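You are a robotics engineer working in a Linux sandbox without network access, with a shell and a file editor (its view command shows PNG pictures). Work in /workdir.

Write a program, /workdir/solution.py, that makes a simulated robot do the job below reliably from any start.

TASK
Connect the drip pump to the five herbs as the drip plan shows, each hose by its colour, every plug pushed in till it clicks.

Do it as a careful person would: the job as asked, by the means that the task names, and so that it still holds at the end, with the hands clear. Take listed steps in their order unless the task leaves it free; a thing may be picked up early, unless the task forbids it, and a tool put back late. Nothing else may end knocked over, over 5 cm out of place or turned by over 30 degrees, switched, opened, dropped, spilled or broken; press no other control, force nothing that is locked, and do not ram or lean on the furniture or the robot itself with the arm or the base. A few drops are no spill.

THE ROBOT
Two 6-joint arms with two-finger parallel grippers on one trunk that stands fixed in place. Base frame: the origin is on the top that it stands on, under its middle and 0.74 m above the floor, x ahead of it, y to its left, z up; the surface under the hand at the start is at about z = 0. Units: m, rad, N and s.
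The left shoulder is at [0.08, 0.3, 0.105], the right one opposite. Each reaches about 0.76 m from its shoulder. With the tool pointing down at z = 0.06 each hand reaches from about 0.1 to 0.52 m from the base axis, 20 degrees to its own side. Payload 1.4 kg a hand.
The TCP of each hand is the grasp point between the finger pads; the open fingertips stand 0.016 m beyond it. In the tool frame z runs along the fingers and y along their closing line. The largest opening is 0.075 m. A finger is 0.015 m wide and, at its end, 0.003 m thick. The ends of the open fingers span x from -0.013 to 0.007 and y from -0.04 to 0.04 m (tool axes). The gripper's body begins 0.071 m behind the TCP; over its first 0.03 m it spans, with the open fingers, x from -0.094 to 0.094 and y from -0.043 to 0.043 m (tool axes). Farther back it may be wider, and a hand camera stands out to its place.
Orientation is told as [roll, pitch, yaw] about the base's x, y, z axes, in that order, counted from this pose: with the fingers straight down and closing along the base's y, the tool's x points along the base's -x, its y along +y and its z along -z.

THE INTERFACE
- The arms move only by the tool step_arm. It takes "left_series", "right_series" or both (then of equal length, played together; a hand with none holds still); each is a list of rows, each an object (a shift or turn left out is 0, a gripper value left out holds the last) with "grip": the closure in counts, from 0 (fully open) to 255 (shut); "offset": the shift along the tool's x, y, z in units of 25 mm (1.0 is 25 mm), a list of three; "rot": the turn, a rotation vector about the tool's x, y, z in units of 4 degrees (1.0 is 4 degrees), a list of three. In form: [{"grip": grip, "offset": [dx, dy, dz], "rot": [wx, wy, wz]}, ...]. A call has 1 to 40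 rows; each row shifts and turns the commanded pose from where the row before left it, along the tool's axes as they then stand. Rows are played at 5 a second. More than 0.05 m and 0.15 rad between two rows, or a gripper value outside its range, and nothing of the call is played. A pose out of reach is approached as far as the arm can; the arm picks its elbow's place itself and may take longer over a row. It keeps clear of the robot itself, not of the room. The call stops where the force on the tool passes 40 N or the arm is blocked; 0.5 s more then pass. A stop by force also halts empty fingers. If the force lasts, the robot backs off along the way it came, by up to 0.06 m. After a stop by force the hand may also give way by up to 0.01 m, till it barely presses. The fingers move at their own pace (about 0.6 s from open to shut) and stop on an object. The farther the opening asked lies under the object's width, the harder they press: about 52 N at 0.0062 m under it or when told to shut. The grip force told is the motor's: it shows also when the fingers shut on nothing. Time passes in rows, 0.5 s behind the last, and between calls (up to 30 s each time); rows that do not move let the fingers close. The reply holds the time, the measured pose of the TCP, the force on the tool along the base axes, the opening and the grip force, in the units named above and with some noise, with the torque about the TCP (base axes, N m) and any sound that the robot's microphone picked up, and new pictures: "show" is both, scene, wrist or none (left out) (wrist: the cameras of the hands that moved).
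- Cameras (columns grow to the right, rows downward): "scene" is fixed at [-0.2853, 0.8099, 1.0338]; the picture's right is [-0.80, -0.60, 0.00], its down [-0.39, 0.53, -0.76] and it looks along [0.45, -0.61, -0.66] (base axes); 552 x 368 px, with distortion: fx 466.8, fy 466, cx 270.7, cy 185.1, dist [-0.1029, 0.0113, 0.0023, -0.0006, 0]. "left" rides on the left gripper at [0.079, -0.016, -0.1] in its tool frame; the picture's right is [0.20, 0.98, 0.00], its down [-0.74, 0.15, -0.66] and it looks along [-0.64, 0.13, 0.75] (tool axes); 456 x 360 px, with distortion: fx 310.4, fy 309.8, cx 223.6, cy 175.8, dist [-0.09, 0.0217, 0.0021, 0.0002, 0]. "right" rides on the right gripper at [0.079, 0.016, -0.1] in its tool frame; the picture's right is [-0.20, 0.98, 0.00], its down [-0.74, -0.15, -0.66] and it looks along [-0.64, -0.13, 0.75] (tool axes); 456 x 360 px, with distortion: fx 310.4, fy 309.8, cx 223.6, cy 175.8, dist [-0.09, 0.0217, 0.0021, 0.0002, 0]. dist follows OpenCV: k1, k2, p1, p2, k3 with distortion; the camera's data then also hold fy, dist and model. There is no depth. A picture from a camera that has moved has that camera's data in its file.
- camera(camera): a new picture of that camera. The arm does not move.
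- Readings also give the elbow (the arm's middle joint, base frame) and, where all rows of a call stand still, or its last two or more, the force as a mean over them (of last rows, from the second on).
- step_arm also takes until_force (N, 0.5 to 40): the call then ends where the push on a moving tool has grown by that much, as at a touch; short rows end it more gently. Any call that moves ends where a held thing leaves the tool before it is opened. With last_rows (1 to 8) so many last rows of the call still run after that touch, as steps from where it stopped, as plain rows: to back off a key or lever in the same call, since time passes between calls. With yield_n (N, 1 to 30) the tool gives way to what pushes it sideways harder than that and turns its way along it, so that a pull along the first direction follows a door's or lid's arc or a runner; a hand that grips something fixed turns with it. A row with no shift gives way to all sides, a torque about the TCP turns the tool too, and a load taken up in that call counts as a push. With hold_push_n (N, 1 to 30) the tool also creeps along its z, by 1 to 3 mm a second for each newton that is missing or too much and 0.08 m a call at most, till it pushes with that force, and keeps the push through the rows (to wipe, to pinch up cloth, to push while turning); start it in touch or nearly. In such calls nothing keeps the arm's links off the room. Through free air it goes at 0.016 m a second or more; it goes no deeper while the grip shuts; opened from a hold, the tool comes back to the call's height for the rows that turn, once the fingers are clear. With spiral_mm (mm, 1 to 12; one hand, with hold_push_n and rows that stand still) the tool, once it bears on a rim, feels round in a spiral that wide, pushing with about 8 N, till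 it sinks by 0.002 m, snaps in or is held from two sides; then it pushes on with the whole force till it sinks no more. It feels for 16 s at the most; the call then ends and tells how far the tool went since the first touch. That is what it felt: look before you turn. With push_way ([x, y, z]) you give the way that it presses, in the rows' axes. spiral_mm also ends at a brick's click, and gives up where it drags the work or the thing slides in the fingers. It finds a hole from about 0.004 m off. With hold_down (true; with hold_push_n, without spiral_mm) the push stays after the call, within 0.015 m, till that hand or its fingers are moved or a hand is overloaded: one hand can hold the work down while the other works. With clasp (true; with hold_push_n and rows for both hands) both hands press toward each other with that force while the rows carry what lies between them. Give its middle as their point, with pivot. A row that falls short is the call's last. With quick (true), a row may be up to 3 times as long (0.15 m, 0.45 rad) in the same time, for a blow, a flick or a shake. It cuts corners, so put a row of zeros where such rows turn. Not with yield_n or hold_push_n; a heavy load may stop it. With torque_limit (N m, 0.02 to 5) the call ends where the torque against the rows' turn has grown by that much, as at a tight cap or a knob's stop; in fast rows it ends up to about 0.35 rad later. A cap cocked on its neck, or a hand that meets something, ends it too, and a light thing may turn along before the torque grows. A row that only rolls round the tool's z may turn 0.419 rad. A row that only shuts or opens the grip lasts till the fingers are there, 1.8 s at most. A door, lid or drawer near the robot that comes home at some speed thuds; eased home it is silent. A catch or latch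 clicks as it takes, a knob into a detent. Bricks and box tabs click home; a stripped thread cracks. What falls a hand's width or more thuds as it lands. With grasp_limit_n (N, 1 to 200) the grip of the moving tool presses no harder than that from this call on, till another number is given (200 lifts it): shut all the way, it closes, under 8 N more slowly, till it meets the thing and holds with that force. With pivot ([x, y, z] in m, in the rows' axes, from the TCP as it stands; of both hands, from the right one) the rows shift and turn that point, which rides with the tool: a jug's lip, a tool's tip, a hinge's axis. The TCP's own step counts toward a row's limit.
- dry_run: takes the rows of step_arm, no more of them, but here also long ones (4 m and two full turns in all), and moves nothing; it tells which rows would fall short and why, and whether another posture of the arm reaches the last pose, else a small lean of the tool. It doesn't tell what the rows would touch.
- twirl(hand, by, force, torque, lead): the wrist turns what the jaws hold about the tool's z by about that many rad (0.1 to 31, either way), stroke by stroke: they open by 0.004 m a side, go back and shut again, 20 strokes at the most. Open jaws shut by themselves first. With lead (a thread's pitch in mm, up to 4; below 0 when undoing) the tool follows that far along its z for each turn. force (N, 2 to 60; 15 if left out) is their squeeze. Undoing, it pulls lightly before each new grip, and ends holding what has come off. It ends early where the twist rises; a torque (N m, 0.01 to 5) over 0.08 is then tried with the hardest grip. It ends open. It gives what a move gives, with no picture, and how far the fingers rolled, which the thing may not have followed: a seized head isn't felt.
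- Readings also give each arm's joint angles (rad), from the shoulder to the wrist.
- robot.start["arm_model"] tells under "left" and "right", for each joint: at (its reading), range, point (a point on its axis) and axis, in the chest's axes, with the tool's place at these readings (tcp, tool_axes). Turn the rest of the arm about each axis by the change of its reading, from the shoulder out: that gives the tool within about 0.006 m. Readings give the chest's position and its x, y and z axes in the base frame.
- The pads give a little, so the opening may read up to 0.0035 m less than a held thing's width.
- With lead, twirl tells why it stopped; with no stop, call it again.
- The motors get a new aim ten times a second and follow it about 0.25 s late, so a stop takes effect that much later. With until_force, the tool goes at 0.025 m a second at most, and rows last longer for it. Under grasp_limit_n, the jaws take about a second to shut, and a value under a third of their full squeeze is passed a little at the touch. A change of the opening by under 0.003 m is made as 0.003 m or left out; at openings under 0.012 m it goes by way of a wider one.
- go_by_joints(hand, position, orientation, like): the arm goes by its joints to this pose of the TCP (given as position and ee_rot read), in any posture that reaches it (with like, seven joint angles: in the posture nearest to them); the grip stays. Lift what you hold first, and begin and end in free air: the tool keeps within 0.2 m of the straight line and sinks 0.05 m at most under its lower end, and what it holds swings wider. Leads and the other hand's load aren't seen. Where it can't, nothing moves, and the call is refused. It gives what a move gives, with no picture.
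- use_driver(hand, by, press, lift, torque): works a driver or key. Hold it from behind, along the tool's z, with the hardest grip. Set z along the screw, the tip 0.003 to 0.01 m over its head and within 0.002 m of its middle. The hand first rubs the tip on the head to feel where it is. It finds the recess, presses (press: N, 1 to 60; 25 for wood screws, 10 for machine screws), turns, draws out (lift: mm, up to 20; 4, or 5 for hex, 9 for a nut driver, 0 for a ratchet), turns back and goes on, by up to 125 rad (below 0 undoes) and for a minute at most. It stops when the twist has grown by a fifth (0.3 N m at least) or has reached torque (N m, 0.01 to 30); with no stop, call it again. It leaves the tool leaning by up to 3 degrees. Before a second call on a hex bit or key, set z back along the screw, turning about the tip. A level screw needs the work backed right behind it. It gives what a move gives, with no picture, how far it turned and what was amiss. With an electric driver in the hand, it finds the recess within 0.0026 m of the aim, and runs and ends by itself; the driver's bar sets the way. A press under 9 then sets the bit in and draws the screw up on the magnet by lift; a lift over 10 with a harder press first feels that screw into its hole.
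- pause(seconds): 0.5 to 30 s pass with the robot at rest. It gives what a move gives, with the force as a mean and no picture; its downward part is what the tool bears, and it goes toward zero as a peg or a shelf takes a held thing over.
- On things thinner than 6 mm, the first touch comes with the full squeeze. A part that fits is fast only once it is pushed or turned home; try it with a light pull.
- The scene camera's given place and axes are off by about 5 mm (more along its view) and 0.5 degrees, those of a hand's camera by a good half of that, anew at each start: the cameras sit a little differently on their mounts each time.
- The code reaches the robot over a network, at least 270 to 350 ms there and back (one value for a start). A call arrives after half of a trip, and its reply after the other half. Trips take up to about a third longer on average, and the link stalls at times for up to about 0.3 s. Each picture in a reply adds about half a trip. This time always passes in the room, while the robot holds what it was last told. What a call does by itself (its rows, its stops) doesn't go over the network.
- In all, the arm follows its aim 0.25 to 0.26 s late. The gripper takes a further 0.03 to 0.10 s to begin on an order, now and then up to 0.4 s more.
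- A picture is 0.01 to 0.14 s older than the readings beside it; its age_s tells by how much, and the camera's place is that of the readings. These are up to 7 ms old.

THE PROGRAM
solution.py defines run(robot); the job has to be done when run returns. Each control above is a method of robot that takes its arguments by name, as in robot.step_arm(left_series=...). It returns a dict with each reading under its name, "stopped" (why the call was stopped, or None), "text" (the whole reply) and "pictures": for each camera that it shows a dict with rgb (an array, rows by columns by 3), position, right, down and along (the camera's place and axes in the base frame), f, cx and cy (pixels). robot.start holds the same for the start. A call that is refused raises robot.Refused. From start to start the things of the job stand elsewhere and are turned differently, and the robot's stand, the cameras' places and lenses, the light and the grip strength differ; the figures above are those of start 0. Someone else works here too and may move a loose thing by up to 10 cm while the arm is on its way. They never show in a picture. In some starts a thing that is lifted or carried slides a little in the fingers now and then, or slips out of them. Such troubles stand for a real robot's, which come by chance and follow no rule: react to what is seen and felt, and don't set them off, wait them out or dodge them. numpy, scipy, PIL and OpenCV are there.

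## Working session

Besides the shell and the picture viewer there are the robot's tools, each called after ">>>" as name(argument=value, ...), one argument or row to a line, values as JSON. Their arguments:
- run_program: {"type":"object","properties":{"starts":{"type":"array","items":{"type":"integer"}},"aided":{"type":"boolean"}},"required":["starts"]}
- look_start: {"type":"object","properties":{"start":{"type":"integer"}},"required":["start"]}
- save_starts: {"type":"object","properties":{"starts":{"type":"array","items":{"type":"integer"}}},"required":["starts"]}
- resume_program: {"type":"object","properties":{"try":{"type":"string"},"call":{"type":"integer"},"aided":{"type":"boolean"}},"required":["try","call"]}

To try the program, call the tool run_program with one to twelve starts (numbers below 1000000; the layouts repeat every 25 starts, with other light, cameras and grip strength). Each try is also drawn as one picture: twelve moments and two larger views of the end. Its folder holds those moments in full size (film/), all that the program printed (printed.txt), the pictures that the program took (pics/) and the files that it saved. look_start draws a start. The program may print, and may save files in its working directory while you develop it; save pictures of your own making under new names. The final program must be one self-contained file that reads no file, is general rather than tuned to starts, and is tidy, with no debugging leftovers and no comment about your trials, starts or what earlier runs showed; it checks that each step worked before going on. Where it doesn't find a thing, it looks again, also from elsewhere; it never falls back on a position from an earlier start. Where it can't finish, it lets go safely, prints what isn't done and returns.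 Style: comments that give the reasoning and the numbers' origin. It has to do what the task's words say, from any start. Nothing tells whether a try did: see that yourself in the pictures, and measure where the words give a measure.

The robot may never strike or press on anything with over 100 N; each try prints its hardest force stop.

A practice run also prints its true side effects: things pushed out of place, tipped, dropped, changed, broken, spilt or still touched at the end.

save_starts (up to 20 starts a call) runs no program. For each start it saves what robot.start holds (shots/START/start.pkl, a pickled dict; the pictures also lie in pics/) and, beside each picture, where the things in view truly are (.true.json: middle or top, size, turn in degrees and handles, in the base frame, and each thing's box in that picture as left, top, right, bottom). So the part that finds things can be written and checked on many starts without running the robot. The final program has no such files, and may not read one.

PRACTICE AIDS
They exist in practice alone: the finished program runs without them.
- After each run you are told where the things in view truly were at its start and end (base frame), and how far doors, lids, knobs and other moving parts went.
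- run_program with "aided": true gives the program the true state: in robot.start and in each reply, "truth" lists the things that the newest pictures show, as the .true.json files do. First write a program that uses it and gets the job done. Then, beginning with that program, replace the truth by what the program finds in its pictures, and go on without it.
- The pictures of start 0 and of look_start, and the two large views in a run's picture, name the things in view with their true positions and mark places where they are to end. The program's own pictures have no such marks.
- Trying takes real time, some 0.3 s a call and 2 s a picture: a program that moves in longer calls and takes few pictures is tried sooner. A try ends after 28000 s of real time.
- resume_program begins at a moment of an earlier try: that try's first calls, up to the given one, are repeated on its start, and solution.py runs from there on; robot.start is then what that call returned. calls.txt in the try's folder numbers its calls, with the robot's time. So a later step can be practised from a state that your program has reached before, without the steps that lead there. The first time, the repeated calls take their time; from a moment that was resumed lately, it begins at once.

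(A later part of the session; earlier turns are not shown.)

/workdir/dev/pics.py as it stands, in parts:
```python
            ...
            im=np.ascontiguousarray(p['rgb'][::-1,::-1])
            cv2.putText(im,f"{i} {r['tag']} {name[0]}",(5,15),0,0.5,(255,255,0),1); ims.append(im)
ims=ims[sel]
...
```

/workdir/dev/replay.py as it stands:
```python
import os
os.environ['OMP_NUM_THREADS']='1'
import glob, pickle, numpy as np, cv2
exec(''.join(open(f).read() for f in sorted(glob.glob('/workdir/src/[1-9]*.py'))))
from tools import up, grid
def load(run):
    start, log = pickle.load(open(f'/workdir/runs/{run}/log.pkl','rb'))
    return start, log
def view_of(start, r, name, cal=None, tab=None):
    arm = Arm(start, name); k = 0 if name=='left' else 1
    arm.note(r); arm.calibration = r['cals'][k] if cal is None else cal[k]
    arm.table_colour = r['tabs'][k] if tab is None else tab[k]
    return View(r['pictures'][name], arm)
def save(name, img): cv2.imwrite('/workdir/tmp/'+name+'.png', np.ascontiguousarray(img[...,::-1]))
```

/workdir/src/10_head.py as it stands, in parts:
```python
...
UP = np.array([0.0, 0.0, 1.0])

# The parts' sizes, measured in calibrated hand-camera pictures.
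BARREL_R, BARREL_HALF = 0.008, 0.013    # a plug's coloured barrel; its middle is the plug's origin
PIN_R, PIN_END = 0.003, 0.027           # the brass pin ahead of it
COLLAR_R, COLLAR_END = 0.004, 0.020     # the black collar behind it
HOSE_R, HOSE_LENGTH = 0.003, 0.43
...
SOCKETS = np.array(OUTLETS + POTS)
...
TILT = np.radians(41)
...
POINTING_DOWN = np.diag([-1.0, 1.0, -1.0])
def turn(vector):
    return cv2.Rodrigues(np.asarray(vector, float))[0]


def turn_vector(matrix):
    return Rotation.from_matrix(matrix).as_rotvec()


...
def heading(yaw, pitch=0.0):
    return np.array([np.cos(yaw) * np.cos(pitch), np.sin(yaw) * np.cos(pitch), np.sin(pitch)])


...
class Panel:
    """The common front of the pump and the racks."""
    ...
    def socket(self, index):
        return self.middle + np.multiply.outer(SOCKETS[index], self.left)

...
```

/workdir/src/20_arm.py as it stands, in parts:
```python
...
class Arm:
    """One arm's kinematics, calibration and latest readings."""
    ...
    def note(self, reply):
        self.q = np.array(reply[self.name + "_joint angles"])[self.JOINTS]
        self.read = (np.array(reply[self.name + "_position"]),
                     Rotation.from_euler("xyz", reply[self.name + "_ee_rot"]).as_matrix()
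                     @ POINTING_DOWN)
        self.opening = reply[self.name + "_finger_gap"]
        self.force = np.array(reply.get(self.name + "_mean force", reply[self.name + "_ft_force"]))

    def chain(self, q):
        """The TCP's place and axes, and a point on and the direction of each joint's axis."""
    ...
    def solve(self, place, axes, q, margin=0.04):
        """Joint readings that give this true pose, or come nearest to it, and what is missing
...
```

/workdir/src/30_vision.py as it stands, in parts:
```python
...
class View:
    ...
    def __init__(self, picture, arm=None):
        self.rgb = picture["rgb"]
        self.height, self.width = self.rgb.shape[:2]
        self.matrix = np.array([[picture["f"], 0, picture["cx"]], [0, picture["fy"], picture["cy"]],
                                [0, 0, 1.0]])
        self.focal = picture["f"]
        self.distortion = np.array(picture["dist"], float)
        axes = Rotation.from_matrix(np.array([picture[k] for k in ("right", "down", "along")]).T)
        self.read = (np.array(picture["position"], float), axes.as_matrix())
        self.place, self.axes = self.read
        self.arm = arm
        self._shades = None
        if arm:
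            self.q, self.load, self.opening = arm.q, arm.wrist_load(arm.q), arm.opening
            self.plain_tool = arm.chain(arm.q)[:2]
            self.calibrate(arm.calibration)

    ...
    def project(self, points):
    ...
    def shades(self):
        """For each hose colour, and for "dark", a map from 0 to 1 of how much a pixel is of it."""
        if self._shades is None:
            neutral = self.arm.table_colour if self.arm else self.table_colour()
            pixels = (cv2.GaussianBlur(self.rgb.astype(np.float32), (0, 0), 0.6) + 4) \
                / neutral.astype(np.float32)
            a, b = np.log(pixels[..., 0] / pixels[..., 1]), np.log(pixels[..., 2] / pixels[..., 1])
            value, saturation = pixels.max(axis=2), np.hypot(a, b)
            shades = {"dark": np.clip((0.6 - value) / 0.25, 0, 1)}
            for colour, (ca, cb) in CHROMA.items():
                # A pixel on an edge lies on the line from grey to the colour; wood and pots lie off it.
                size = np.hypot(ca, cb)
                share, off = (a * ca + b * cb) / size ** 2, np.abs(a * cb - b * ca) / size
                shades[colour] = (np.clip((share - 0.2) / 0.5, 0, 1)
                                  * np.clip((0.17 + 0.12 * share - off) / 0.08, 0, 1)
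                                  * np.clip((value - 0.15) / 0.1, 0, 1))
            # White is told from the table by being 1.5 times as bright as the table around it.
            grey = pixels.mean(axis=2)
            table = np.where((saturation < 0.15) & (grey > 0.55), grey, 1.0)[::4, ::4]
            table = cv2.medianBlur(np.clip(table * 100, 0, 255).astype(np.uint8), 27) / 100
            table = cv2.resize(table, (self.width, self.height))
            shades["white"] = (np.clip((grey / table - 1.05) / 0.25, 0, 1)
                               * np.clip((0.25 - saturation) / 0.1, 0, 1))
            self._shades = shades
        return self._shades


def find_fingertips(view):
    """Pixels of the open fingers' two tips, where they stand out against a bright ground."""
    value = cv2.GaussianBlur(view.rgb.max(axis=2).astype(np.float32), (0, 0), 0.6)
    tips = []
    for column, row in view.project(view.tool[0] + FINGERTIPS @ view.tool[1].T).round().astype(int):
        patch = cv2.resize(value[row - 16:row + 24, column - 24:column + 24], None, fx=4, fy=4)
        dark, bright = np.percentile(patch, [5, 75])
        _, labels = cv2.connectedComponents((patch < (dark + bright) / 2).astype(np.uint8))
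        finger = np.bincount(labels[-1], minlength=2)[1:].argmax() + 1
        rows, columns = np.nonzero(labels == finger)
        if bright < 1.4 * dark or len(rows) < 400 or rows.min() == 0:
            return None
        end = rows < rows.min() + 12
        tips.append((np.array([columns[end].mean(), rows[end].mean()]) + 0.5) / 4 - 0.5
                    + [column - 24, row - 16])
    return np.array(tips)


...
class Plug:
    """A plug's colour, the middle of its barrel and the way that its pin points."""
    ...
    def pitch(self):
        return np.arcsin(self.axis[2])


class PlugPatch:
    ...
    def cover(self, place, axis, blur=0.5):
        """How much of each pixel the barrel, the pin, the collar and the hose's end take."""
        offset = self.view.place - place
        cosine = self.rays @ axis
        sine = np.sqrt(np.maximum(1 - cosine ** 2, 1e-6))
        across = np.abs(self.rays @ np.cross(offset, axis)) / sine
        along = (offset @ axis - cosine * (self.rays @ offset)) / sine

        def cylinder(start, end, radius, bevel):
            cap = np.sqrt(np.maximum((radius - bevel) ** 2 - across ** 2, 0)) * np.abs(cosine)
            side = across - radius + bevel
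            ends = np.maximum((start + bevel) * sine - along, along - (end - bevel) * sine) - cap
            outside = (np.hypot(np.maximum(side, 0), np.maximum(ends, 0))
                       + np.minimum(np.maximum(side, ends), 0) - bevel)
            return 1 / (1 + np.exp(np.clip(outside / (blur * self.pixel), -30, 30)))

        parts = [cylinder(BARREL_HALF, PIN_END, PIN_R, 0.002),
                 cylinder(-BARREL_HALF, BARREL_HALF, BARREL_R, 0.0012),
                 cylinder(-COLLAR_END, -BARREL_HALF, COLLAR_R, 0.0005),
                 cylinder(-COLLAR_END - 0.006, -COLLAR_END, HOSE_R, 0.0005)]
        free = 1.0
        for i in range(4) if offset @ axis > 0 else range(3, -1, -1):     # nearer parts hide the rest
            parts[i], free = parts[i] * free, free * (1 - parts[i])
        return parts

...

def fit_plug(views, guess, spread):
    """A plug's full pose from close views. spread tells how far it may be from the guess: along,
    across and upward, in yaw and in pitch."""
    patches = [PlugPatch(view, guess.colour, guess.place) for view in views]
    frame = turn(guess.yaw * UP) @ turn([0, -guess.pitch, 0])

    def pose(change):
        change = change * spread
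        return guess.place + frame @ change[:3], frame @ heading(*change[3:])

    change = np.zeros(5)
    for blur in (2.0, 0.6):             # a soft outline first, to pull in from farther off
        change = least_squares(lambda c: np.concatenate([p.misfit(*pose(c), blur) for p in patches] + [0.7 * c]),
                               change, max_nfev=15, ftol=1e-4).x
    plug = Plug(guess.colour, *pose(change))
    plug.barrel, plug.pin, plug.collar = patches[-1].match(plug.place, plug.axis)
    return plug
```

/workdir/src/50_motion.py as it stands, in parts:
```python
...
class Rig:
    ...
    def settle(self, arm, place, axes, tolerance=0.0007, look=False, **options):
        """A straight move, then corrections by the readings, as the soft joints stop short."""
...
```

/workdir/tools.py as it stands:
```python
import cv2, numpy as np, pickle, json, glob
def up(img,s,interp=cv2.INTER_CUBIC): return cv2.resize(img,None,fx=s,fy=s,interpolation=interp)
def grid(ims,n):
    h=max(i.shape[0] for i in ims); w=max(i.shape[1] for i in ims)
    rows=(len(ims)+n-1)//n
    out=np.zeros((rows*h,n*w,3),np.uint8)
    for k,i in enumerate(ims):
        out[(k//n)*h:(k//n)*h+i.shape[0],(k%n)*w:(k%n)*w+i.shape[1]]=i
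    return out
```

```bash
cd /workdir && cat > tmp/a.py <<'EOF'
exec(open('dev/replay.py').read())
start,log=load('017_start0')
arm=Arm(start,'left')
np.set_printoptions(suppress=True,linewidth=200)
line=''
for r in log[3:]:
    arm.note(r); aim=r['aims'][0]
    at,ax,P,D=arm.chain(arm.q)
    J=np.vstack([np.cross(D,at-P).T,D.T])
    e=np.r_[aim[0]-arm.read[0],turn_vector(aim[1]@arm.read[1].T)]
    dq=np.linalg.solve(J,e)
    W=np.r_[r['left_ft_force'],r['left_ft_torque']]
    if r['tag']!='wait': print(line); line='%s %.1f q%s\n  '%(r['tag'],r['time'],np.round(dq*1000).astype(int))
    line+=' %s'%np.round(e[:3]*1000,1)
    last=np.round(dq*1000).astype(int), np.round(J.T@W,1)
    if r['tag']=='wait' and line.count('[')==6: line+=' q%s tau%s'%last
print(line)
EOF
python tmp/a.py
```

```text
travel 9.7 q[  0  15 -24  43 -15 -14]
   [-4.4  4.9 -5.4]
step 10.7 q[ 1 -2  9  4 -6 -9]
   [-1.9  1.1 -2.6] [-1.9  1.1 -2.6] [-1.9  1.1 -2.6] [-1.9  1.1 -2.6] [-1.9  1.1 -2.6] q[ 1 -2  9  4 -6 -9] tau[ 0.  -0.7  0.1  0.7 -0.1  0.1]
step 19.6 q[  3 -20  28 -58  -4  -8]
   [ 1.9 -8.2  8.2] [-1.3 -2.   5.1] [-1.3 -2.   5.1] [-1.3 -2.   5.1] [-1.3 -2.   5.1] q[  3 -14  15 -16  -4  -6] tau[ 0.  -1.1 -2.3 -2.4  0.1 -0.1]
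step 28.5 q[  1  -9  16 -10  -5  -7]
   [-1.3 -0.3  0.8] [-1.3 -0.3  0.8] [-1.3 -0.3  0.8] [-1.3 -0.3  0.8] [-1.3 -0.3  0.8] q[  1  -9  16 -10  -5  -7] tau[ 0.9  1.   1.4  1.2 -0.2  0.2]
step 37.3 q[  0 -17  20 -21  -5  -9]
   [ 0.3 -1.5  5.1] [ 0.1 -1.2  4.6] [ 0.1 -1.2  4.6] [ 0.1 -1.2  4.6] [ 0.1 -1.2  4.6] q[  0 -17  23 -21  -6  -9] tau[-0.5 -0.9 -2.5 -2.7  0.3 -0.2]
step 46.3 q[ 0 -2  9 13 -6 -9]
   [-2.1  3.5 -3.5] [-1.5  2.  -2.9] [-1.5  2.  -2.9] [-1.5  2.  -2.9] [-1.5  2.  -2.9] q[ 0 -1  8  6 -5 -8] tau[ 0.3  1.   2.   2.1 -0.1  0.2]
step 55.1 q[ -2 -11  30   3  -9 -11]
   [-2.1  4.  -4.3] [-1.5  2.5 -3.5] [-1.5  2.5 -3.5] [-1.5  2.5 -3.5] [-1.5  2.5 -3.5] q[ -1 -10  28  -4  -7 -10] tau[ 0.6 -0.7 -0.1  0.4 -0.2  0.1]
travel 67.5 q[-1  5 -3  0 -9 -8]
   [ 0.6 -1.  -0.3]
step 68.6 q[-2  5 -3  1 -9 -8]
   [ 0.6 -0.7 -0.2] [ 0.6 -0.7 -0.2] [ 0.6 -0.7 -0.2] [ 0.6 -0.7 -0.2] [ 0.6 -0.7 -0.2] q[-2  5 -3  1 -9 -8] tau[-0.1  0.2  0.7  0.5  0.1  0. ]
step 77.5 q[ -4  14  -3 -39 -11 -10]
   [ 8.5 -0.3  2.1] [ 3.4 -0.1 -0.5] [ 3.4 -0.1 -0.5] [ 3.4 -0.1 -0.5] [ 3.4 -0.1 -0.5] q[ -4  13  -3 -14 -11 -10] tau[-0.4 -0.6 -0.5 -0.   0.3 -0. ]
step 86.3 q[ -2  13  -8 -17  -9  -9]
   [ 5.3 -0.5  1.5] [ 5.  -0.5  1.6] [ 5.  -0.5  1.6] [ 5.  -0.5  1.6] [ 5.  -0.5  1.6] q[ -2  13 -10 -13  -9  -9] tau[-0.1  0.6  1.7  1.   0.1  0. ]
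step 95.2 q[ -6   8  -3 -14 -15 -14]
   [ 3.4 -0.   0.5] [ 3.4 -0.3  0.6] [ 3.4 -0.3  0.6] [ 3.4 -0.3  0.5] [ 3.4 -0.3  0.5] q[ -3   8  -3 -14 -11 -12] tau[ 0.2  0.5  1.2  0.7 -0.1  0.1]
step 104.0 q[ -4   4 -11  19 -11 -12]
   [-1.1 -0.1  0.5] [ 0.2 -0.7  0.9] [ 0.2 -0.7  0.9] [ 0.2 -0.7  0.9] [ 0.2 -0.7  0.9] q[ -1   3  -7   8  -9 -10] tau[ 0.4  0.7  0.9  0.3 -0.2  0.1]
step 112.8 q[ 0  8 -8 -2 -8 -9]
   [ 2.3 -0.9  0.8] [ 2.2 -0.9  0.8] [ 2.2 -0.9  0.8] [ 2.2 -0.9  0.8] [ 2.2 -0.9  0.8] q[ 0  6 -5 -5 -8 -9] tau[ 0.   0.7  2.   1.2 -0.   0. ]
travel 123.7 q[ -4   6 -11  13  10   5]
   [2.3 2.2 0.5]
step 124.8 q[ -3   6 -10   6   7   2]
   [2.4 0.6 0.6] [2.4 0.6 0.6] [2.4 0.6 0.6] [2.4 0.6 0.6] [2.4 0.6 0.6] q[ -3   6 -10   6   7   2] tau[-0.7  0.7  2.2  1.6  0.2 -0.3]
step 133.8 q[ -2   0   0 -28   4   1]
   [ 4.6 -3.9  2.1] [ 2.4 -0.5  1.1] [ 2.4 -0.5  1.1] [ 2.4 -0.5  1.1] [ 2.4 -0.5  1.1] q[-2  1 -3 -5  4  1] tau[ 0.3 -0.7 -0.4  0.   0.  -0.1]
step 142.7 q[-4 -3 -1 -8  1 -5]
   [ 2.7 -0.2  2.4] [ 2.7 -0.2  2.5] [ 2.7 -0.2  2.5] [ 2.7 -0.2  2.5] [ 2.7 -0.2  2.5] q[-4 -3 -2 -7  1 -5] tau[-0.4  0.5  2.   1.5  0.1 -0.3]
step 151.5 q[-3 -8  1 -8  1 -6]
   [ 2.  -0.3  3.8] [ 1.8 -0.1  3.7] [ 1.8 -0.1  3.7] [ 1.8 -0.1  3.7] [ 1.8 -0.1  3.7] q[-2 -8  1 -7  2 -5] tau[ 0.6 -0.6 -1.7 -1.1 -0.3  0.2]
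step 160.4 q[ 0 -7 -3 12  2 -5]
   [-0.7  1.9  3.2] [-0.1  0.9  3.1] [-0.1  0.9  3.1] [-0.1  0.9  3.1] [-0.1  0.9  3.1] q[-1 -7 -2  6  1 -4] tau[-0.1  1.2  0.9  0.1 -0.2  0. ]
step 169.2 q[  0   0  -4   1  -6 -11]
   [-0.2 -1.1  0.9] [-0.4 -1.2  0.8] [-0.4 -1.2  0.8] [-0.4 -1.2  0.8] [-0.4 -1.2  0.8] q[ 1  0 -4  1 -6 -9] tau[-0.7  0.7  2.2  1.5  0.2 -0.2]
travel 181.2 q[ -5  -1   5 -19 -22 -21]
   [ 0.7 -3.1  1.4]
step 182.2 q[ -3   0   0  -9 -11 -10]
   [ 0.8 -2.   1.4] [ 0.8 -2.   1.4] [ 0.8 -2.   1.4] [ 0.8 -2.   1.4] [ 0.8 -2.   1.4] q[ -3   0   0  -9 -11 -10] tau[-0.2 -0.5 -1.8 -1.1  0.1 -0. ]
step 191.1 q[ -6   9  -2 -30 -11 -13]
   [ 4.5 -5.4  1.2] [ 2.  -2.1  0.2] [ 2.  -2.1  0.2] [ 2.  -2.1  0.2] [ 2.  -2.1  0.2] q[ -5   9  -6  -6 -10 -11] tau[ 0.2 -0.5 -0.6 -0.2 -0.1  0.1]
step 200.1 q[ -6   8 -11  -2 -11 -13]
   [ 2.8 -2.6  2. ] [ 2.8 -2.5  1.9] [ 2.8 -2.5  1.9] [ 2.8 -2.5  1.9] [ 2.8 -2.5  1.9] q[ -7   8 -11  -2 -12 -14] tau[ 0.7  0.3  1.3  0.9 -0.3  0.2]
step 209.0 q[ -4   2  -5  -2 -12 -12]
   [ 1.1 -1.4  1.5] [ 1.1 -1.4  1.5] [ 1.1 -1.4  1.5] [ 1.1 -1.4  1.5] [ 1.1 -1.4  1.5] q[ -5   3  -5  -1 -13 -11] tau[ 0.1  0.4  0.  -0.1  0.   0. ]
step 217.8 q[ -4   2 -11  21 -11 -11]
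   [-0.5  0.9  1.4] [ 0.3 -0.7  1.6] [ 0.3 -0.7  1.6] [ 0.3 -0.7  1.6] [ 0.3 -0.7  1.6] q[ -4   4 -10  11 -11 -11] tau[ 0.3  0.6  0.7  0.2 -0.   0.1]
step 226.7 q[ -3  11  -8   8 -14 -14]
   [-0.3 -0.7 -1.1] [-0.1 -0.8 -0.5] [-0.1 -0.8 -0.5] [-0.1 -0.8 -0.5] [-0.1 -0.8 -0.5] q[ -2  10  -9   9 -10 -11] tau[ 0.7  0.5  1.5  1.  -0.2  0.1]
```

```bash
cd /workdir
cat > tmp/a.py <<'EOF'
exec(open('dev/replay.py').read())
import re
np.set_printoptions(suppress=True,linewidth=200)
start,log=load('008_start0')
arm=Arm(start,'right'); arm.note(log[118]); arm.PRIOR=None; arm.calibration=np.zeros(19)
rows=[[eval(x) for x in re.findall(r'\[[^\[\]]*\]',l)[:4]] for l in open('runs/016_start0/printed.txt') if l[0].isdigit()]
ax=lambda e: Rotation.from_euler('xyz',e).as_matrix()@POINTING_DOWN
A0=ax(rows[0][1]); A=A0.copy(); P=np.array(rows[0][0]); q=arm.q
for a,b in zip(rows,rows[1:]):
    tw=0.8*turn_vector(A0@ax(a[1]).T); f=a[2]
    P=P+[0.003,0.0002*f[1],0.0002*f[2]]; A=turn(tw)@A
    qc,_=arm.solve(P,A,q); q,_=arm.solve(np.array(b[0]),ax(b[1]),q)
    at,_,pts,D=arm.chain(q)
    tip=at+[0.03,0,-0.01]
    Jv=np.cross(D,tip-pts)
    print(np.round((qc-q)*1000).astype(int), np.round(Jv@-np.array(b[2]),2), b[2])
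print(np.round(Jv,3))
EOF
python tmp/a.py
```

```text
[ -1   8 -12   7  -1  -1] [ 0.68 -1.   -2.26 -1.53 -0.21  0.15] [-3.3, -5.1, -1.5]
[-3  3 -3 -2 -4 -7] [ 0.48 -0.66 -1.9  -1.37 -0.19  0.13] [-3.4, -4.6, -0.8]
[ -7   2   2 -14  -7 -14] [-0.06 -1.41 -2.9  -1.93  0.08  0.15] [-5.6, -5.2, -2.2]
[-11   0  11 -30  -6 -19] [-1.14  0.2  -1.99 -1.81  0.2   0.13] [-8.2, -4.7, 1.3]
[-12  -2  16 -41   1 -15] [-1.72  0.8  -1.16 -1.34  0.34  0.08] [-8.0, -2.9, 2.4]
[-10  -1  15 -41  10 -13] [-3.29  3.1   2.49  0.88  0.72 -0.14] [-4.7, 4.5, 6.4]
[-11   6   2 -38  16 -13] [-2.09  2.66  0.66 -0.53  0.23  0.02] [-7.3, -1.2, 6.1]
[-13   4   6 -51  23  -9] [-2.49  0.66 -2.25 -2.24  0.56  0.12] [-12.2, -4.7, 2.5]
[-14   8   4 -57  33  -9] [-4.14  4.18  2.67  0.59  0.82 -0.12] [-7.9, 3.8, 8.9]
[-14   7   5 -69  45  -7] [-2.91  2.09 -0.81 -1.58  0.53  0.07] [-11.7, -3.1, 5.3]
[-15   6   9 -84  53  -9] [-5.17  4.36  2.7   0.53  1.15 -0.15] [-9.8, 4.8, 9.3]
[-15   8   5 -92  63  -7] [-3.41  2.18 -1.5  -2.23  0.63  0.11] [-14.8, -4.6, 5.8]
[ -18    6    9 -105   67  -12] [-4.85  4.94  2.67  0.26  0.9  -0.1 ] [-10.7, 3.1, 10.7]
[ -20   10   -1 -106   73   -8] [-5.42  4.26  2.09  0.05  1.19 -0.12] [-11.8, 3.6, 9.3]
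[ -20   13   -5 -112   77   -7] [-6.44  3.35  0.89 -0.62  1.65 -0.11] [-15.0, 3.4, 7.6]
[ -21   11   -3 -126   84   -7] [-4.91  1.82 -2.9  -3.3   1.11  0.15] [-20.6, -5.9, 5.5]
[ -25    4   12 -151   87  -10] [-6.49  3.17 -0.42 -1.71  1.59 -0.02] [-18.6, 0.2, 7.7]
[ -26    1   15 -163   91  -13] [-6.31  3.61  1.12 -0.53  1.56 -0.11] [-14.6, 3.4, 8.1]
[ -24    5    7 -159   93  -14] [-7.7   5.01  2.3  -0.06  1.85 -0.18] [-16.3, 5.5, 10.9]
[ -24    9   -2 -162   98  -20] [-6.29  0.96 -4.11 -4.    1.65  0.15] [-24.5, -5.7, 3.9]
[ -28    7    1 -175   99  -29] [-7.42  3.34 -2.03 -3.17  1.74  0.08] [-25.3, -3.4, 8.7]
[ -31    6    2 -188  102  -38] [-8.08  3.44 -1.73 -2.95  1.98  0.04] [-25.6, -1.9, 8.8]
[[-0.344  0.379  0.   ]
 [-0.03  -0.037 -0.485]
 [-0.175 -0.218 -0.359]
 [-0.141 -0.176 -0.113]
 [ 0.112 -0.144  0.069]
 [-0.     0.029  0.001]]
```

```bash
cd /workdir && sed -i 's/^BARREL_R, BARREL_HALF = 0.008, 0.013 /BARREL_R, BARREL_HALF = 0.008, 0.014 /; s/^PIN_R, PIN_END = 0.003, 0.027/PIN_R, PIN_END = 0.003, 0.026/; s/^COLLAR_R, COLLAR_END = 0.004, 0.020/COLLAR_R, COLLAR_END = 0.004, 0.021/' src/10_head.py && sed -i 's/BARREL_R, 0.0012)/BARREL_R, 0.002)/' src/30_vision.py && cat > tmp/a.py <<'EOF'
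exec(open('dev/replay.py').read())
start,log=load('008_start0')
ims=[]
for i,r in enumerate(log):
    if r['tag'] in ('hover2','down','low','aligned') and r['pictures']:
        name=list(r['pictures'])[0]
        v=view_of(start,r,name)
        pt=v.tool[0]+v.tool[1]@np.array([0.002,0,0.012])-(0.022*UP if r['tag']=='hover2' else 0)
        c=v.project(pt)[0].astype(int)
        im=v.rgb[c[1]-50:c[1]+50,c[0]-55:c[0]+55][::-1,::-1]
        im=up(np.clip(255*(im/v.arm.table_colour*0.55)**0.8,0,255).astype(np.uint8),3.5)
        cv2.putText(im,f"{i} {r['tag']}",(5,15),0,0.5,(255,255,0),1); ims.append(im)
save('p',grid(ims,4))
EOF
python tmp/a.py
```

```text
(no output)
```

View /workdir/tmp/p.png

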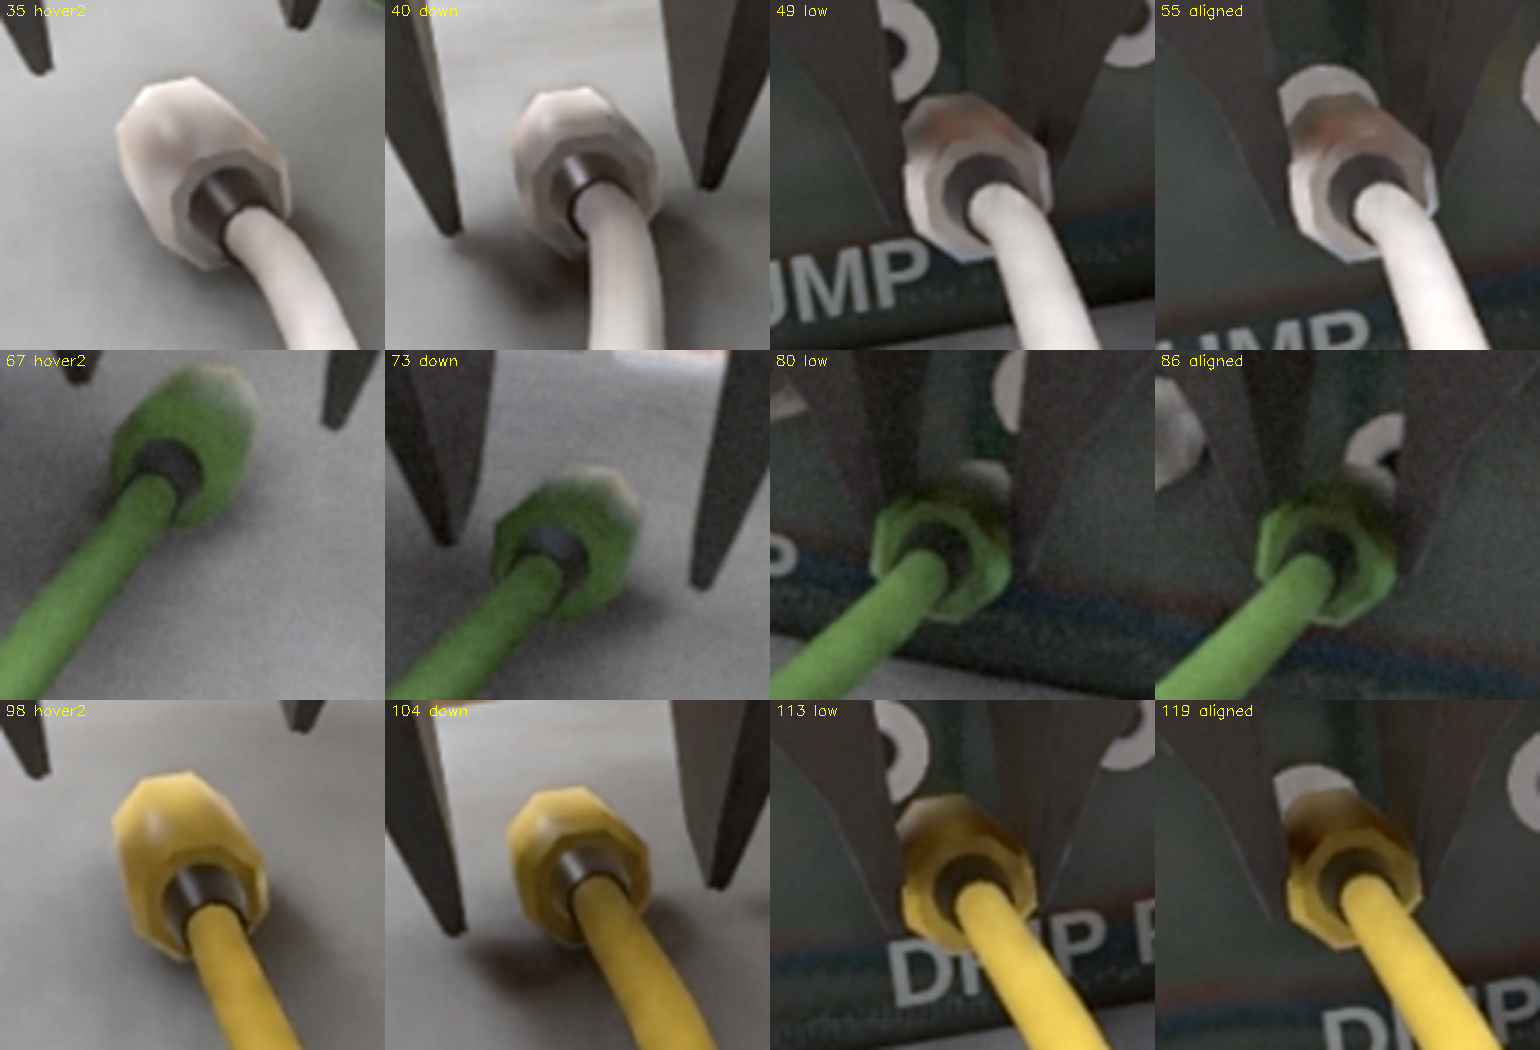

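```bash
cd /workdir && python - <<'EOF'
p='src/30_vision.py'; s=open(p).read()
s=s[:s.index("def fit_plug(views")]
s=s.replace("        self._shades = None\n        if arm:","        self._shades = self._slopes = None\n        if arm:")
s=s.replace('''def find_fingertips(view):''','''    def slopes(self, points, outward):
        """At points of an outline: how steeply each colour's logarithm changes per pixel across
        the outline (outward) and along it."""
        if self._slopes is None:
            image = cv2.GaussianBlur(np.log(self.rgb.astype(np.float32) + 25), (0, 0), 0.9)
            self._slopes = [cv2.Sobel(image, cv2.CV_32F, *order, scale=1 / 8) for order in ((1, 0), (0, 1))]
        shape = points.shape[:2] + (2,)
        pixels = self.project(points.reshape(-1, 3)).reshape(shape)
        # The outline's normals hardly differ between the poses tried, so one set serves all.
        normal = self.project(points[0] + 0.0005 * outward) - pixels[0]
        normal /= np.linalg.norm(normal, axis=1, keepdims=True) + 1e-9
        right, down = (cv2.remap(slope, pixels.astype(np.float32), None, cv2.INTER_LINEAR)
                       for slope in self._slopes)
        return (right * normal[:, :1] + down * normal[:, 1:], down * normal[:, :1] - right * normal[:, 1:])


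def best_of(score, size, count=1500):
    """The vector that scores best under a unit normal prior, and its score. Edges give many narrow
    peaks, so this draws samples and narrows down on the best (cross-entropy search)."""
    random = np.random.default_rng(0)
    mean, covariance = np.zeros(size), np.eye(size)
    samples = np.zeros((0, size))
    for draw in (4 * count, count, count, count, count, count // 2, count // 2, count // 2):
        samples = np.vstack([samples, random.multivariate_normal(mean, covariance, draw)])
        scores = score(samples)
        order = np.argsort(0.004 * np.square(samples).sum(axis=1) - scores)[:max(draw // 60, 20)]
        samples = samples[order]
        mean, covariance = samples[:10].mean(axis=0), 1.5 * np.cov(samples.T) + 1e-5 * np.eye(size)
    return samples[0], scores[order[0]]


def find_fingertips(view):''').replace("return self._shades\n\n\n    def slopes","return self._shades\n\n    def slopes")
s+='''def plug_outline():
    """Points on the edges that a plug shows from behind, as (distance along it, radius, angle
    round it); angle 0 faces the camera. The hose hides the rear rim's far side."""
    arcs = [(0.0118, 0.0079, -80, 80, 17), (-0.0125, 0.0079, 85, 150, 9), (-0.0125, 0.0079, 210, 275, 9),
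            (-BARREL_HALF, 0.0047, -115, 115, 19), (-COLLAR_END, HOSE_R, -95, 95, 11)]
    points = [(along, radius, angle) for along, radius, first, last, count in arcs
              for angle in np.radians(np.linspace(first, last, count))]
    points += [(along, 0.0079, side * np.pi / 2) for along in np.linspace(-0.008, 0.008, 4) for side in (1, -1)]
    return np.array(points).T


def fit_plug(views, guess, spread):
    """A plug's full pose from close views from behind, by its edges, as the hand's shadow spoils
    its colour. spread is how far it may be from the guess: along, across, up, in yaw and pitch."""
    frame = turn(guess.yaw * UP) @ turn([0, -guess.pitch, 0])
    along, radius, angle = plug_outline()

    def poses(samples):
        change = samples * spread
        return guess.place + change[:, :3] @ frame.T, heading(change[:, 3], change[:, 4]).T @ frame.T

    def score(samples):
        places, axes = poses(samples)
        total = 0
        for view in views:
            sideways = np.cross(axes, view.place - places)
            sideways /= np.linalg.norm(sideways, axis=1, keepdims=True)
            outward = (np.cross(sideways, axes)[:, None] * np.cos(angle)[:, None]
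                       + sideways[:, None] * np.sin(angle)[:, None])
            points = places[:, None] + axes[:, None] * along[:, None] + outward * radius[:, None]
            across, lengthwise = (np.linalg.norm(s, axis=2) for s in view.slopes(points, outward[0]))
            edge = np.maximum(across - lengthwise, 0)
            total = total + (edge / (edge + 0.08)).mean(axis=1)
        return total / len(views)

    best, quality = best_of(score, 5)
    places, axes = poses(best[None])
    plug = Plug(guess.colour, places[0], axes[0])
    plug.quality = quality
    return plug


def fit_sockets(view, panel, sockets, spread):
    """How far these sockets lie from where they are expected, by their rings' outer (8.5 mm) and
    inner (3.5 mm) edges, and the share of those edges found. spread: inward, leftward, upward."""
    angle = np.radians(np.r_[np.arange(0, 360, 12), np.arange(0, 360, 30)])
    radius = np.r_[[0.0085] * 30, [0.0035] * 12]
    radial = np.outer(np.cos(angle), panel.left) + np.outer(np.sin(angle), UP)
    outline = (sockets[:, None] + radial * radius[:, None]).reshape(-1, 3)
    to_bright = np.tile(radial * np.where(radius > 0.005, -1, 1)[:, None], (len(sockets), 1))
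    frame = np.array([panel.inward, panel.left, UP])

    def score(samples):
        points = outline + (samples * spread @ frame)[:, None]
        across, lengthwise = (s.mean(axis=2) for s in view.slopes(points, to_bright))
        edge = np.maximum(across - np.abs(lengthwise), 0)
        return (edge / (edge + 0.08)).mean(axis=1) * len(sockets)

    best, quality = best_of(score, 3, count=400)
    return best * spread @ frame, quality


'''
open(p,'w').write(s)
EOF
cat >> dev/replay.py <<'EOF'
def draw_plug(v, im, p, s, origin, col=(255,0,255)):
    along, radius, angle = plug_outline()
    sw=np.cross(p.axis,v.place-p.place); sw/=np.linalg.norm(sw)
    out=np.outer(np.cos(angle),np.cross(sw,p.axis))+np.outer(np.sin(angle),sw)
    for u in v.project(np.vstack([p.place+np.outer(along,p.axis)+out*radius[:,None],p.place+PIN_END*p.axis])):
        cv2.circle(im,tuple(np.round((u-origin+0.5)*s-0.5).astype(int)),1,col,-1)
def draw_ring(v, im, c, P, s, origin, col=(0,255,255)):
    a=np.radians(np.arange(0,360,20))
    for r in (0.0085,0.0035):
        for u in v.project(c+r*(np.outer(np.cos(a),P.left)+np.outer(np.sin(a),UP))):
            cv2.circle(im,tuple(np.round((u-origin+0.5)*s-0.5).astype(int)),1,col,-1)
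def crop_at(v, pt, w=55, h=50, s=3.5):
    c=np.clip(v.project(pt)[0].astype(int),[w,h],[v.width-w,v.height-h])
    im=v.rgb[c[1]-h:c[1]+h,c[0]-w:c[0]+w]
    return up(np.clip(255*(im/v.arm.table_colour*0.55)**0.8,0,255).astype(np.uint8),s), c-[w,h]
def label(im,t):
    im=np.ascontiguousarray(im[::-1,::-1]); cv2.putText(im,t,(5,15),0,0.5,(255,255,0),1); return im
np.set_printoptions(suppress=True,linewidth=200)
EOF
cat > tmp/a.py <<'EOF'
exec(open('dev/replay.py').read())
import time
start,log=load('008_start0')
ims=[]
t=TILT; fw=np.array([-np.cos(t),0,np.sin(t)])
for i,r in enumerate(log):
    if r['tag'] in ('hover2','down','low','aligned') and r['pictures']:
        name=list(r['pictures'])[0]
        v=view_of(start,r,name); P=Panel(*r['panel'])
        pt=v.tool[0]+v.tool[1]@np.array([0.002,0,0.012])-(0.022*UP if r['tag']=='hover2' else 0)
        t0=time.time()
        inhand=r['tag'] in ('low','aligned')
        p=fit_plug([v],Plug('x',pt,v.tool[1]@fw),np.array([.004,.001,.002,.02,.06] if inhand else [.004,.003,.003,.08,.05]))
        t1=time.time()
        im,o=crop_at(v,pt+0.005*UP); draw_plug(v,im,p,3.5,o)
        out=f"{i} {r['tag']} q%.2f seat %s yaw %.1f pitch %.1f z %.1f t%.1f"%(p.quality,np.round(v.tool[1].T@(p.place-v.tool[0])*1000,1),np.degrees(p.yaw),np.degrees(p.pitch),p.place[2]*1000,t1-t0)
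        if inhand:
            S=P.socket(slice(None)); k=np.argmin(np.abs(S[:,1]-pt[1])); near=S[np.abs(S[:,1]-S[k,1])<.11]
            d,q=fit_sockets(v,P,near,np.array([.002,.003,.003]))
            d2,q2=fit_sockets(v,P,(S[k]+d)[None],np.array([.0002,.001,.001]))
            draw_ring(v,im,S[k]+d+d2,P,3.5,o)
            T=[x for x in r['truth'] if 'plug' in x['name'] and x['centre'][2]>.025 and x['centre'][0]<.41][0]
            out+=' ring %s %.2f %s %.2f | rel %s true %s tilt %d'%(np.round(d*1000,1),q,np.round(d2*1000,1),q2,np.round((p.place+.0025*p.axis-S[k]-d-d2)*1000,1),np.round((T['centre']-np.array([.4305,SOCKETS[k],.05]))*1000,1),T['tilt'])
        print(out); ims.append(label(im,f"{i} {r['tag']}"))
save('p',grid(ims,4))
EOF
python tmp/a.py
```

```text
35 hover2 q0.51 seat [15.8 -0.9 27.9] yaw 87.5 pitch 1.8 z 7.0 t0.2
40 down q0.47 seat [ 2.2 -0.7 10.7] yaw 86.3 pitch 0.7 z 8.7 t0.2
49 low q0.72 seat [ 4.4 -0.6  8.6] yaw 0.3 pitch -0.8 z 36.6 t0.2 ring [-1.8  1.9 -2. ] 2.28 [ 0.  -0.1 -0.3] 0.38 | rel [-38.4  -5.7 -11.1] true [-38.5  -6.  -12. ] tilt 90
55 aligned q0.70 seat [ 4.4 -0.6  8.9] yaw -0.2 pitch -1.7 z 47.5 t0.2 ring [-1.4  1.8 -2.4] 2.58 [0.  0.1 0.4] 0.32 | rel [-31.6   0.5  -0.6] true [-31.5   1.    0. ] tilt 90
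67 hover2 q0.51 seat [ 5.3  3.4 28.3] yaw -83.3 pitch -2.3 z 8.1 t0.2
73 down q0.49 seat [ 1.2  1.  18.4] yaw -85.3 pitch -2.5 z 7.3 t0.2
80 low q0.55 seat [ 3.3  0.2 13.1] yaw -0.2 pitch -0.6 z 34.3 t0.2 ring [-1.4 -1.4 -0.5] 1.75 [ 0.   0.9 -0.2] 0.25 | rel [-34.8   5.3 -15.1] true [-32.5   6.  -16. ] tilt 90
86 aligned q0.53 seat [ 3.2 -0.1 13.7] yaw -0.7 pitch -0.7 z 44.3 t0.2 ring [-1.9 -1.8 -2. ] 2.05 [ 0.  -0.7  1.2] 0.23 | rel [-28.7   3.8  -4.9] true [-27.5   3.   -5. ] tilt 90
98 hover2 q0.56 seat [15.2  0.1 27.2] yaw 82.2 pitch 0.7 z 10.5 t0.2
104 down q0.52 seat [-3.4 -0.9 16.6] yaw 82.3 pitch -0.6 z 10.3 t0.2
113 low q0.61 seat [-0.4 -0.1 14.2] yaw 0.3 pitch 0.2 z 36.2 t0.2 ring [-1.4  1.7 -1.4] 1.72 [ 0.  -0.4  0.4] 0.34 | rel [-30.4  -6.3 -12.7] true [-30.5  -7.  -13. ] tilt 91
119 aligned q0.60 seat [-0.4  0.  13.3] yaw 0.3 pitch 0.1 z 48.0 t0.2 ring [-1.6  2.1 -1.6] 2.02 [-0.  -0.3  0.6] 0.22 | rel [-25.6  -0.6  -1. ] true [-24.5  -1.   -1. ] tilt 91
```

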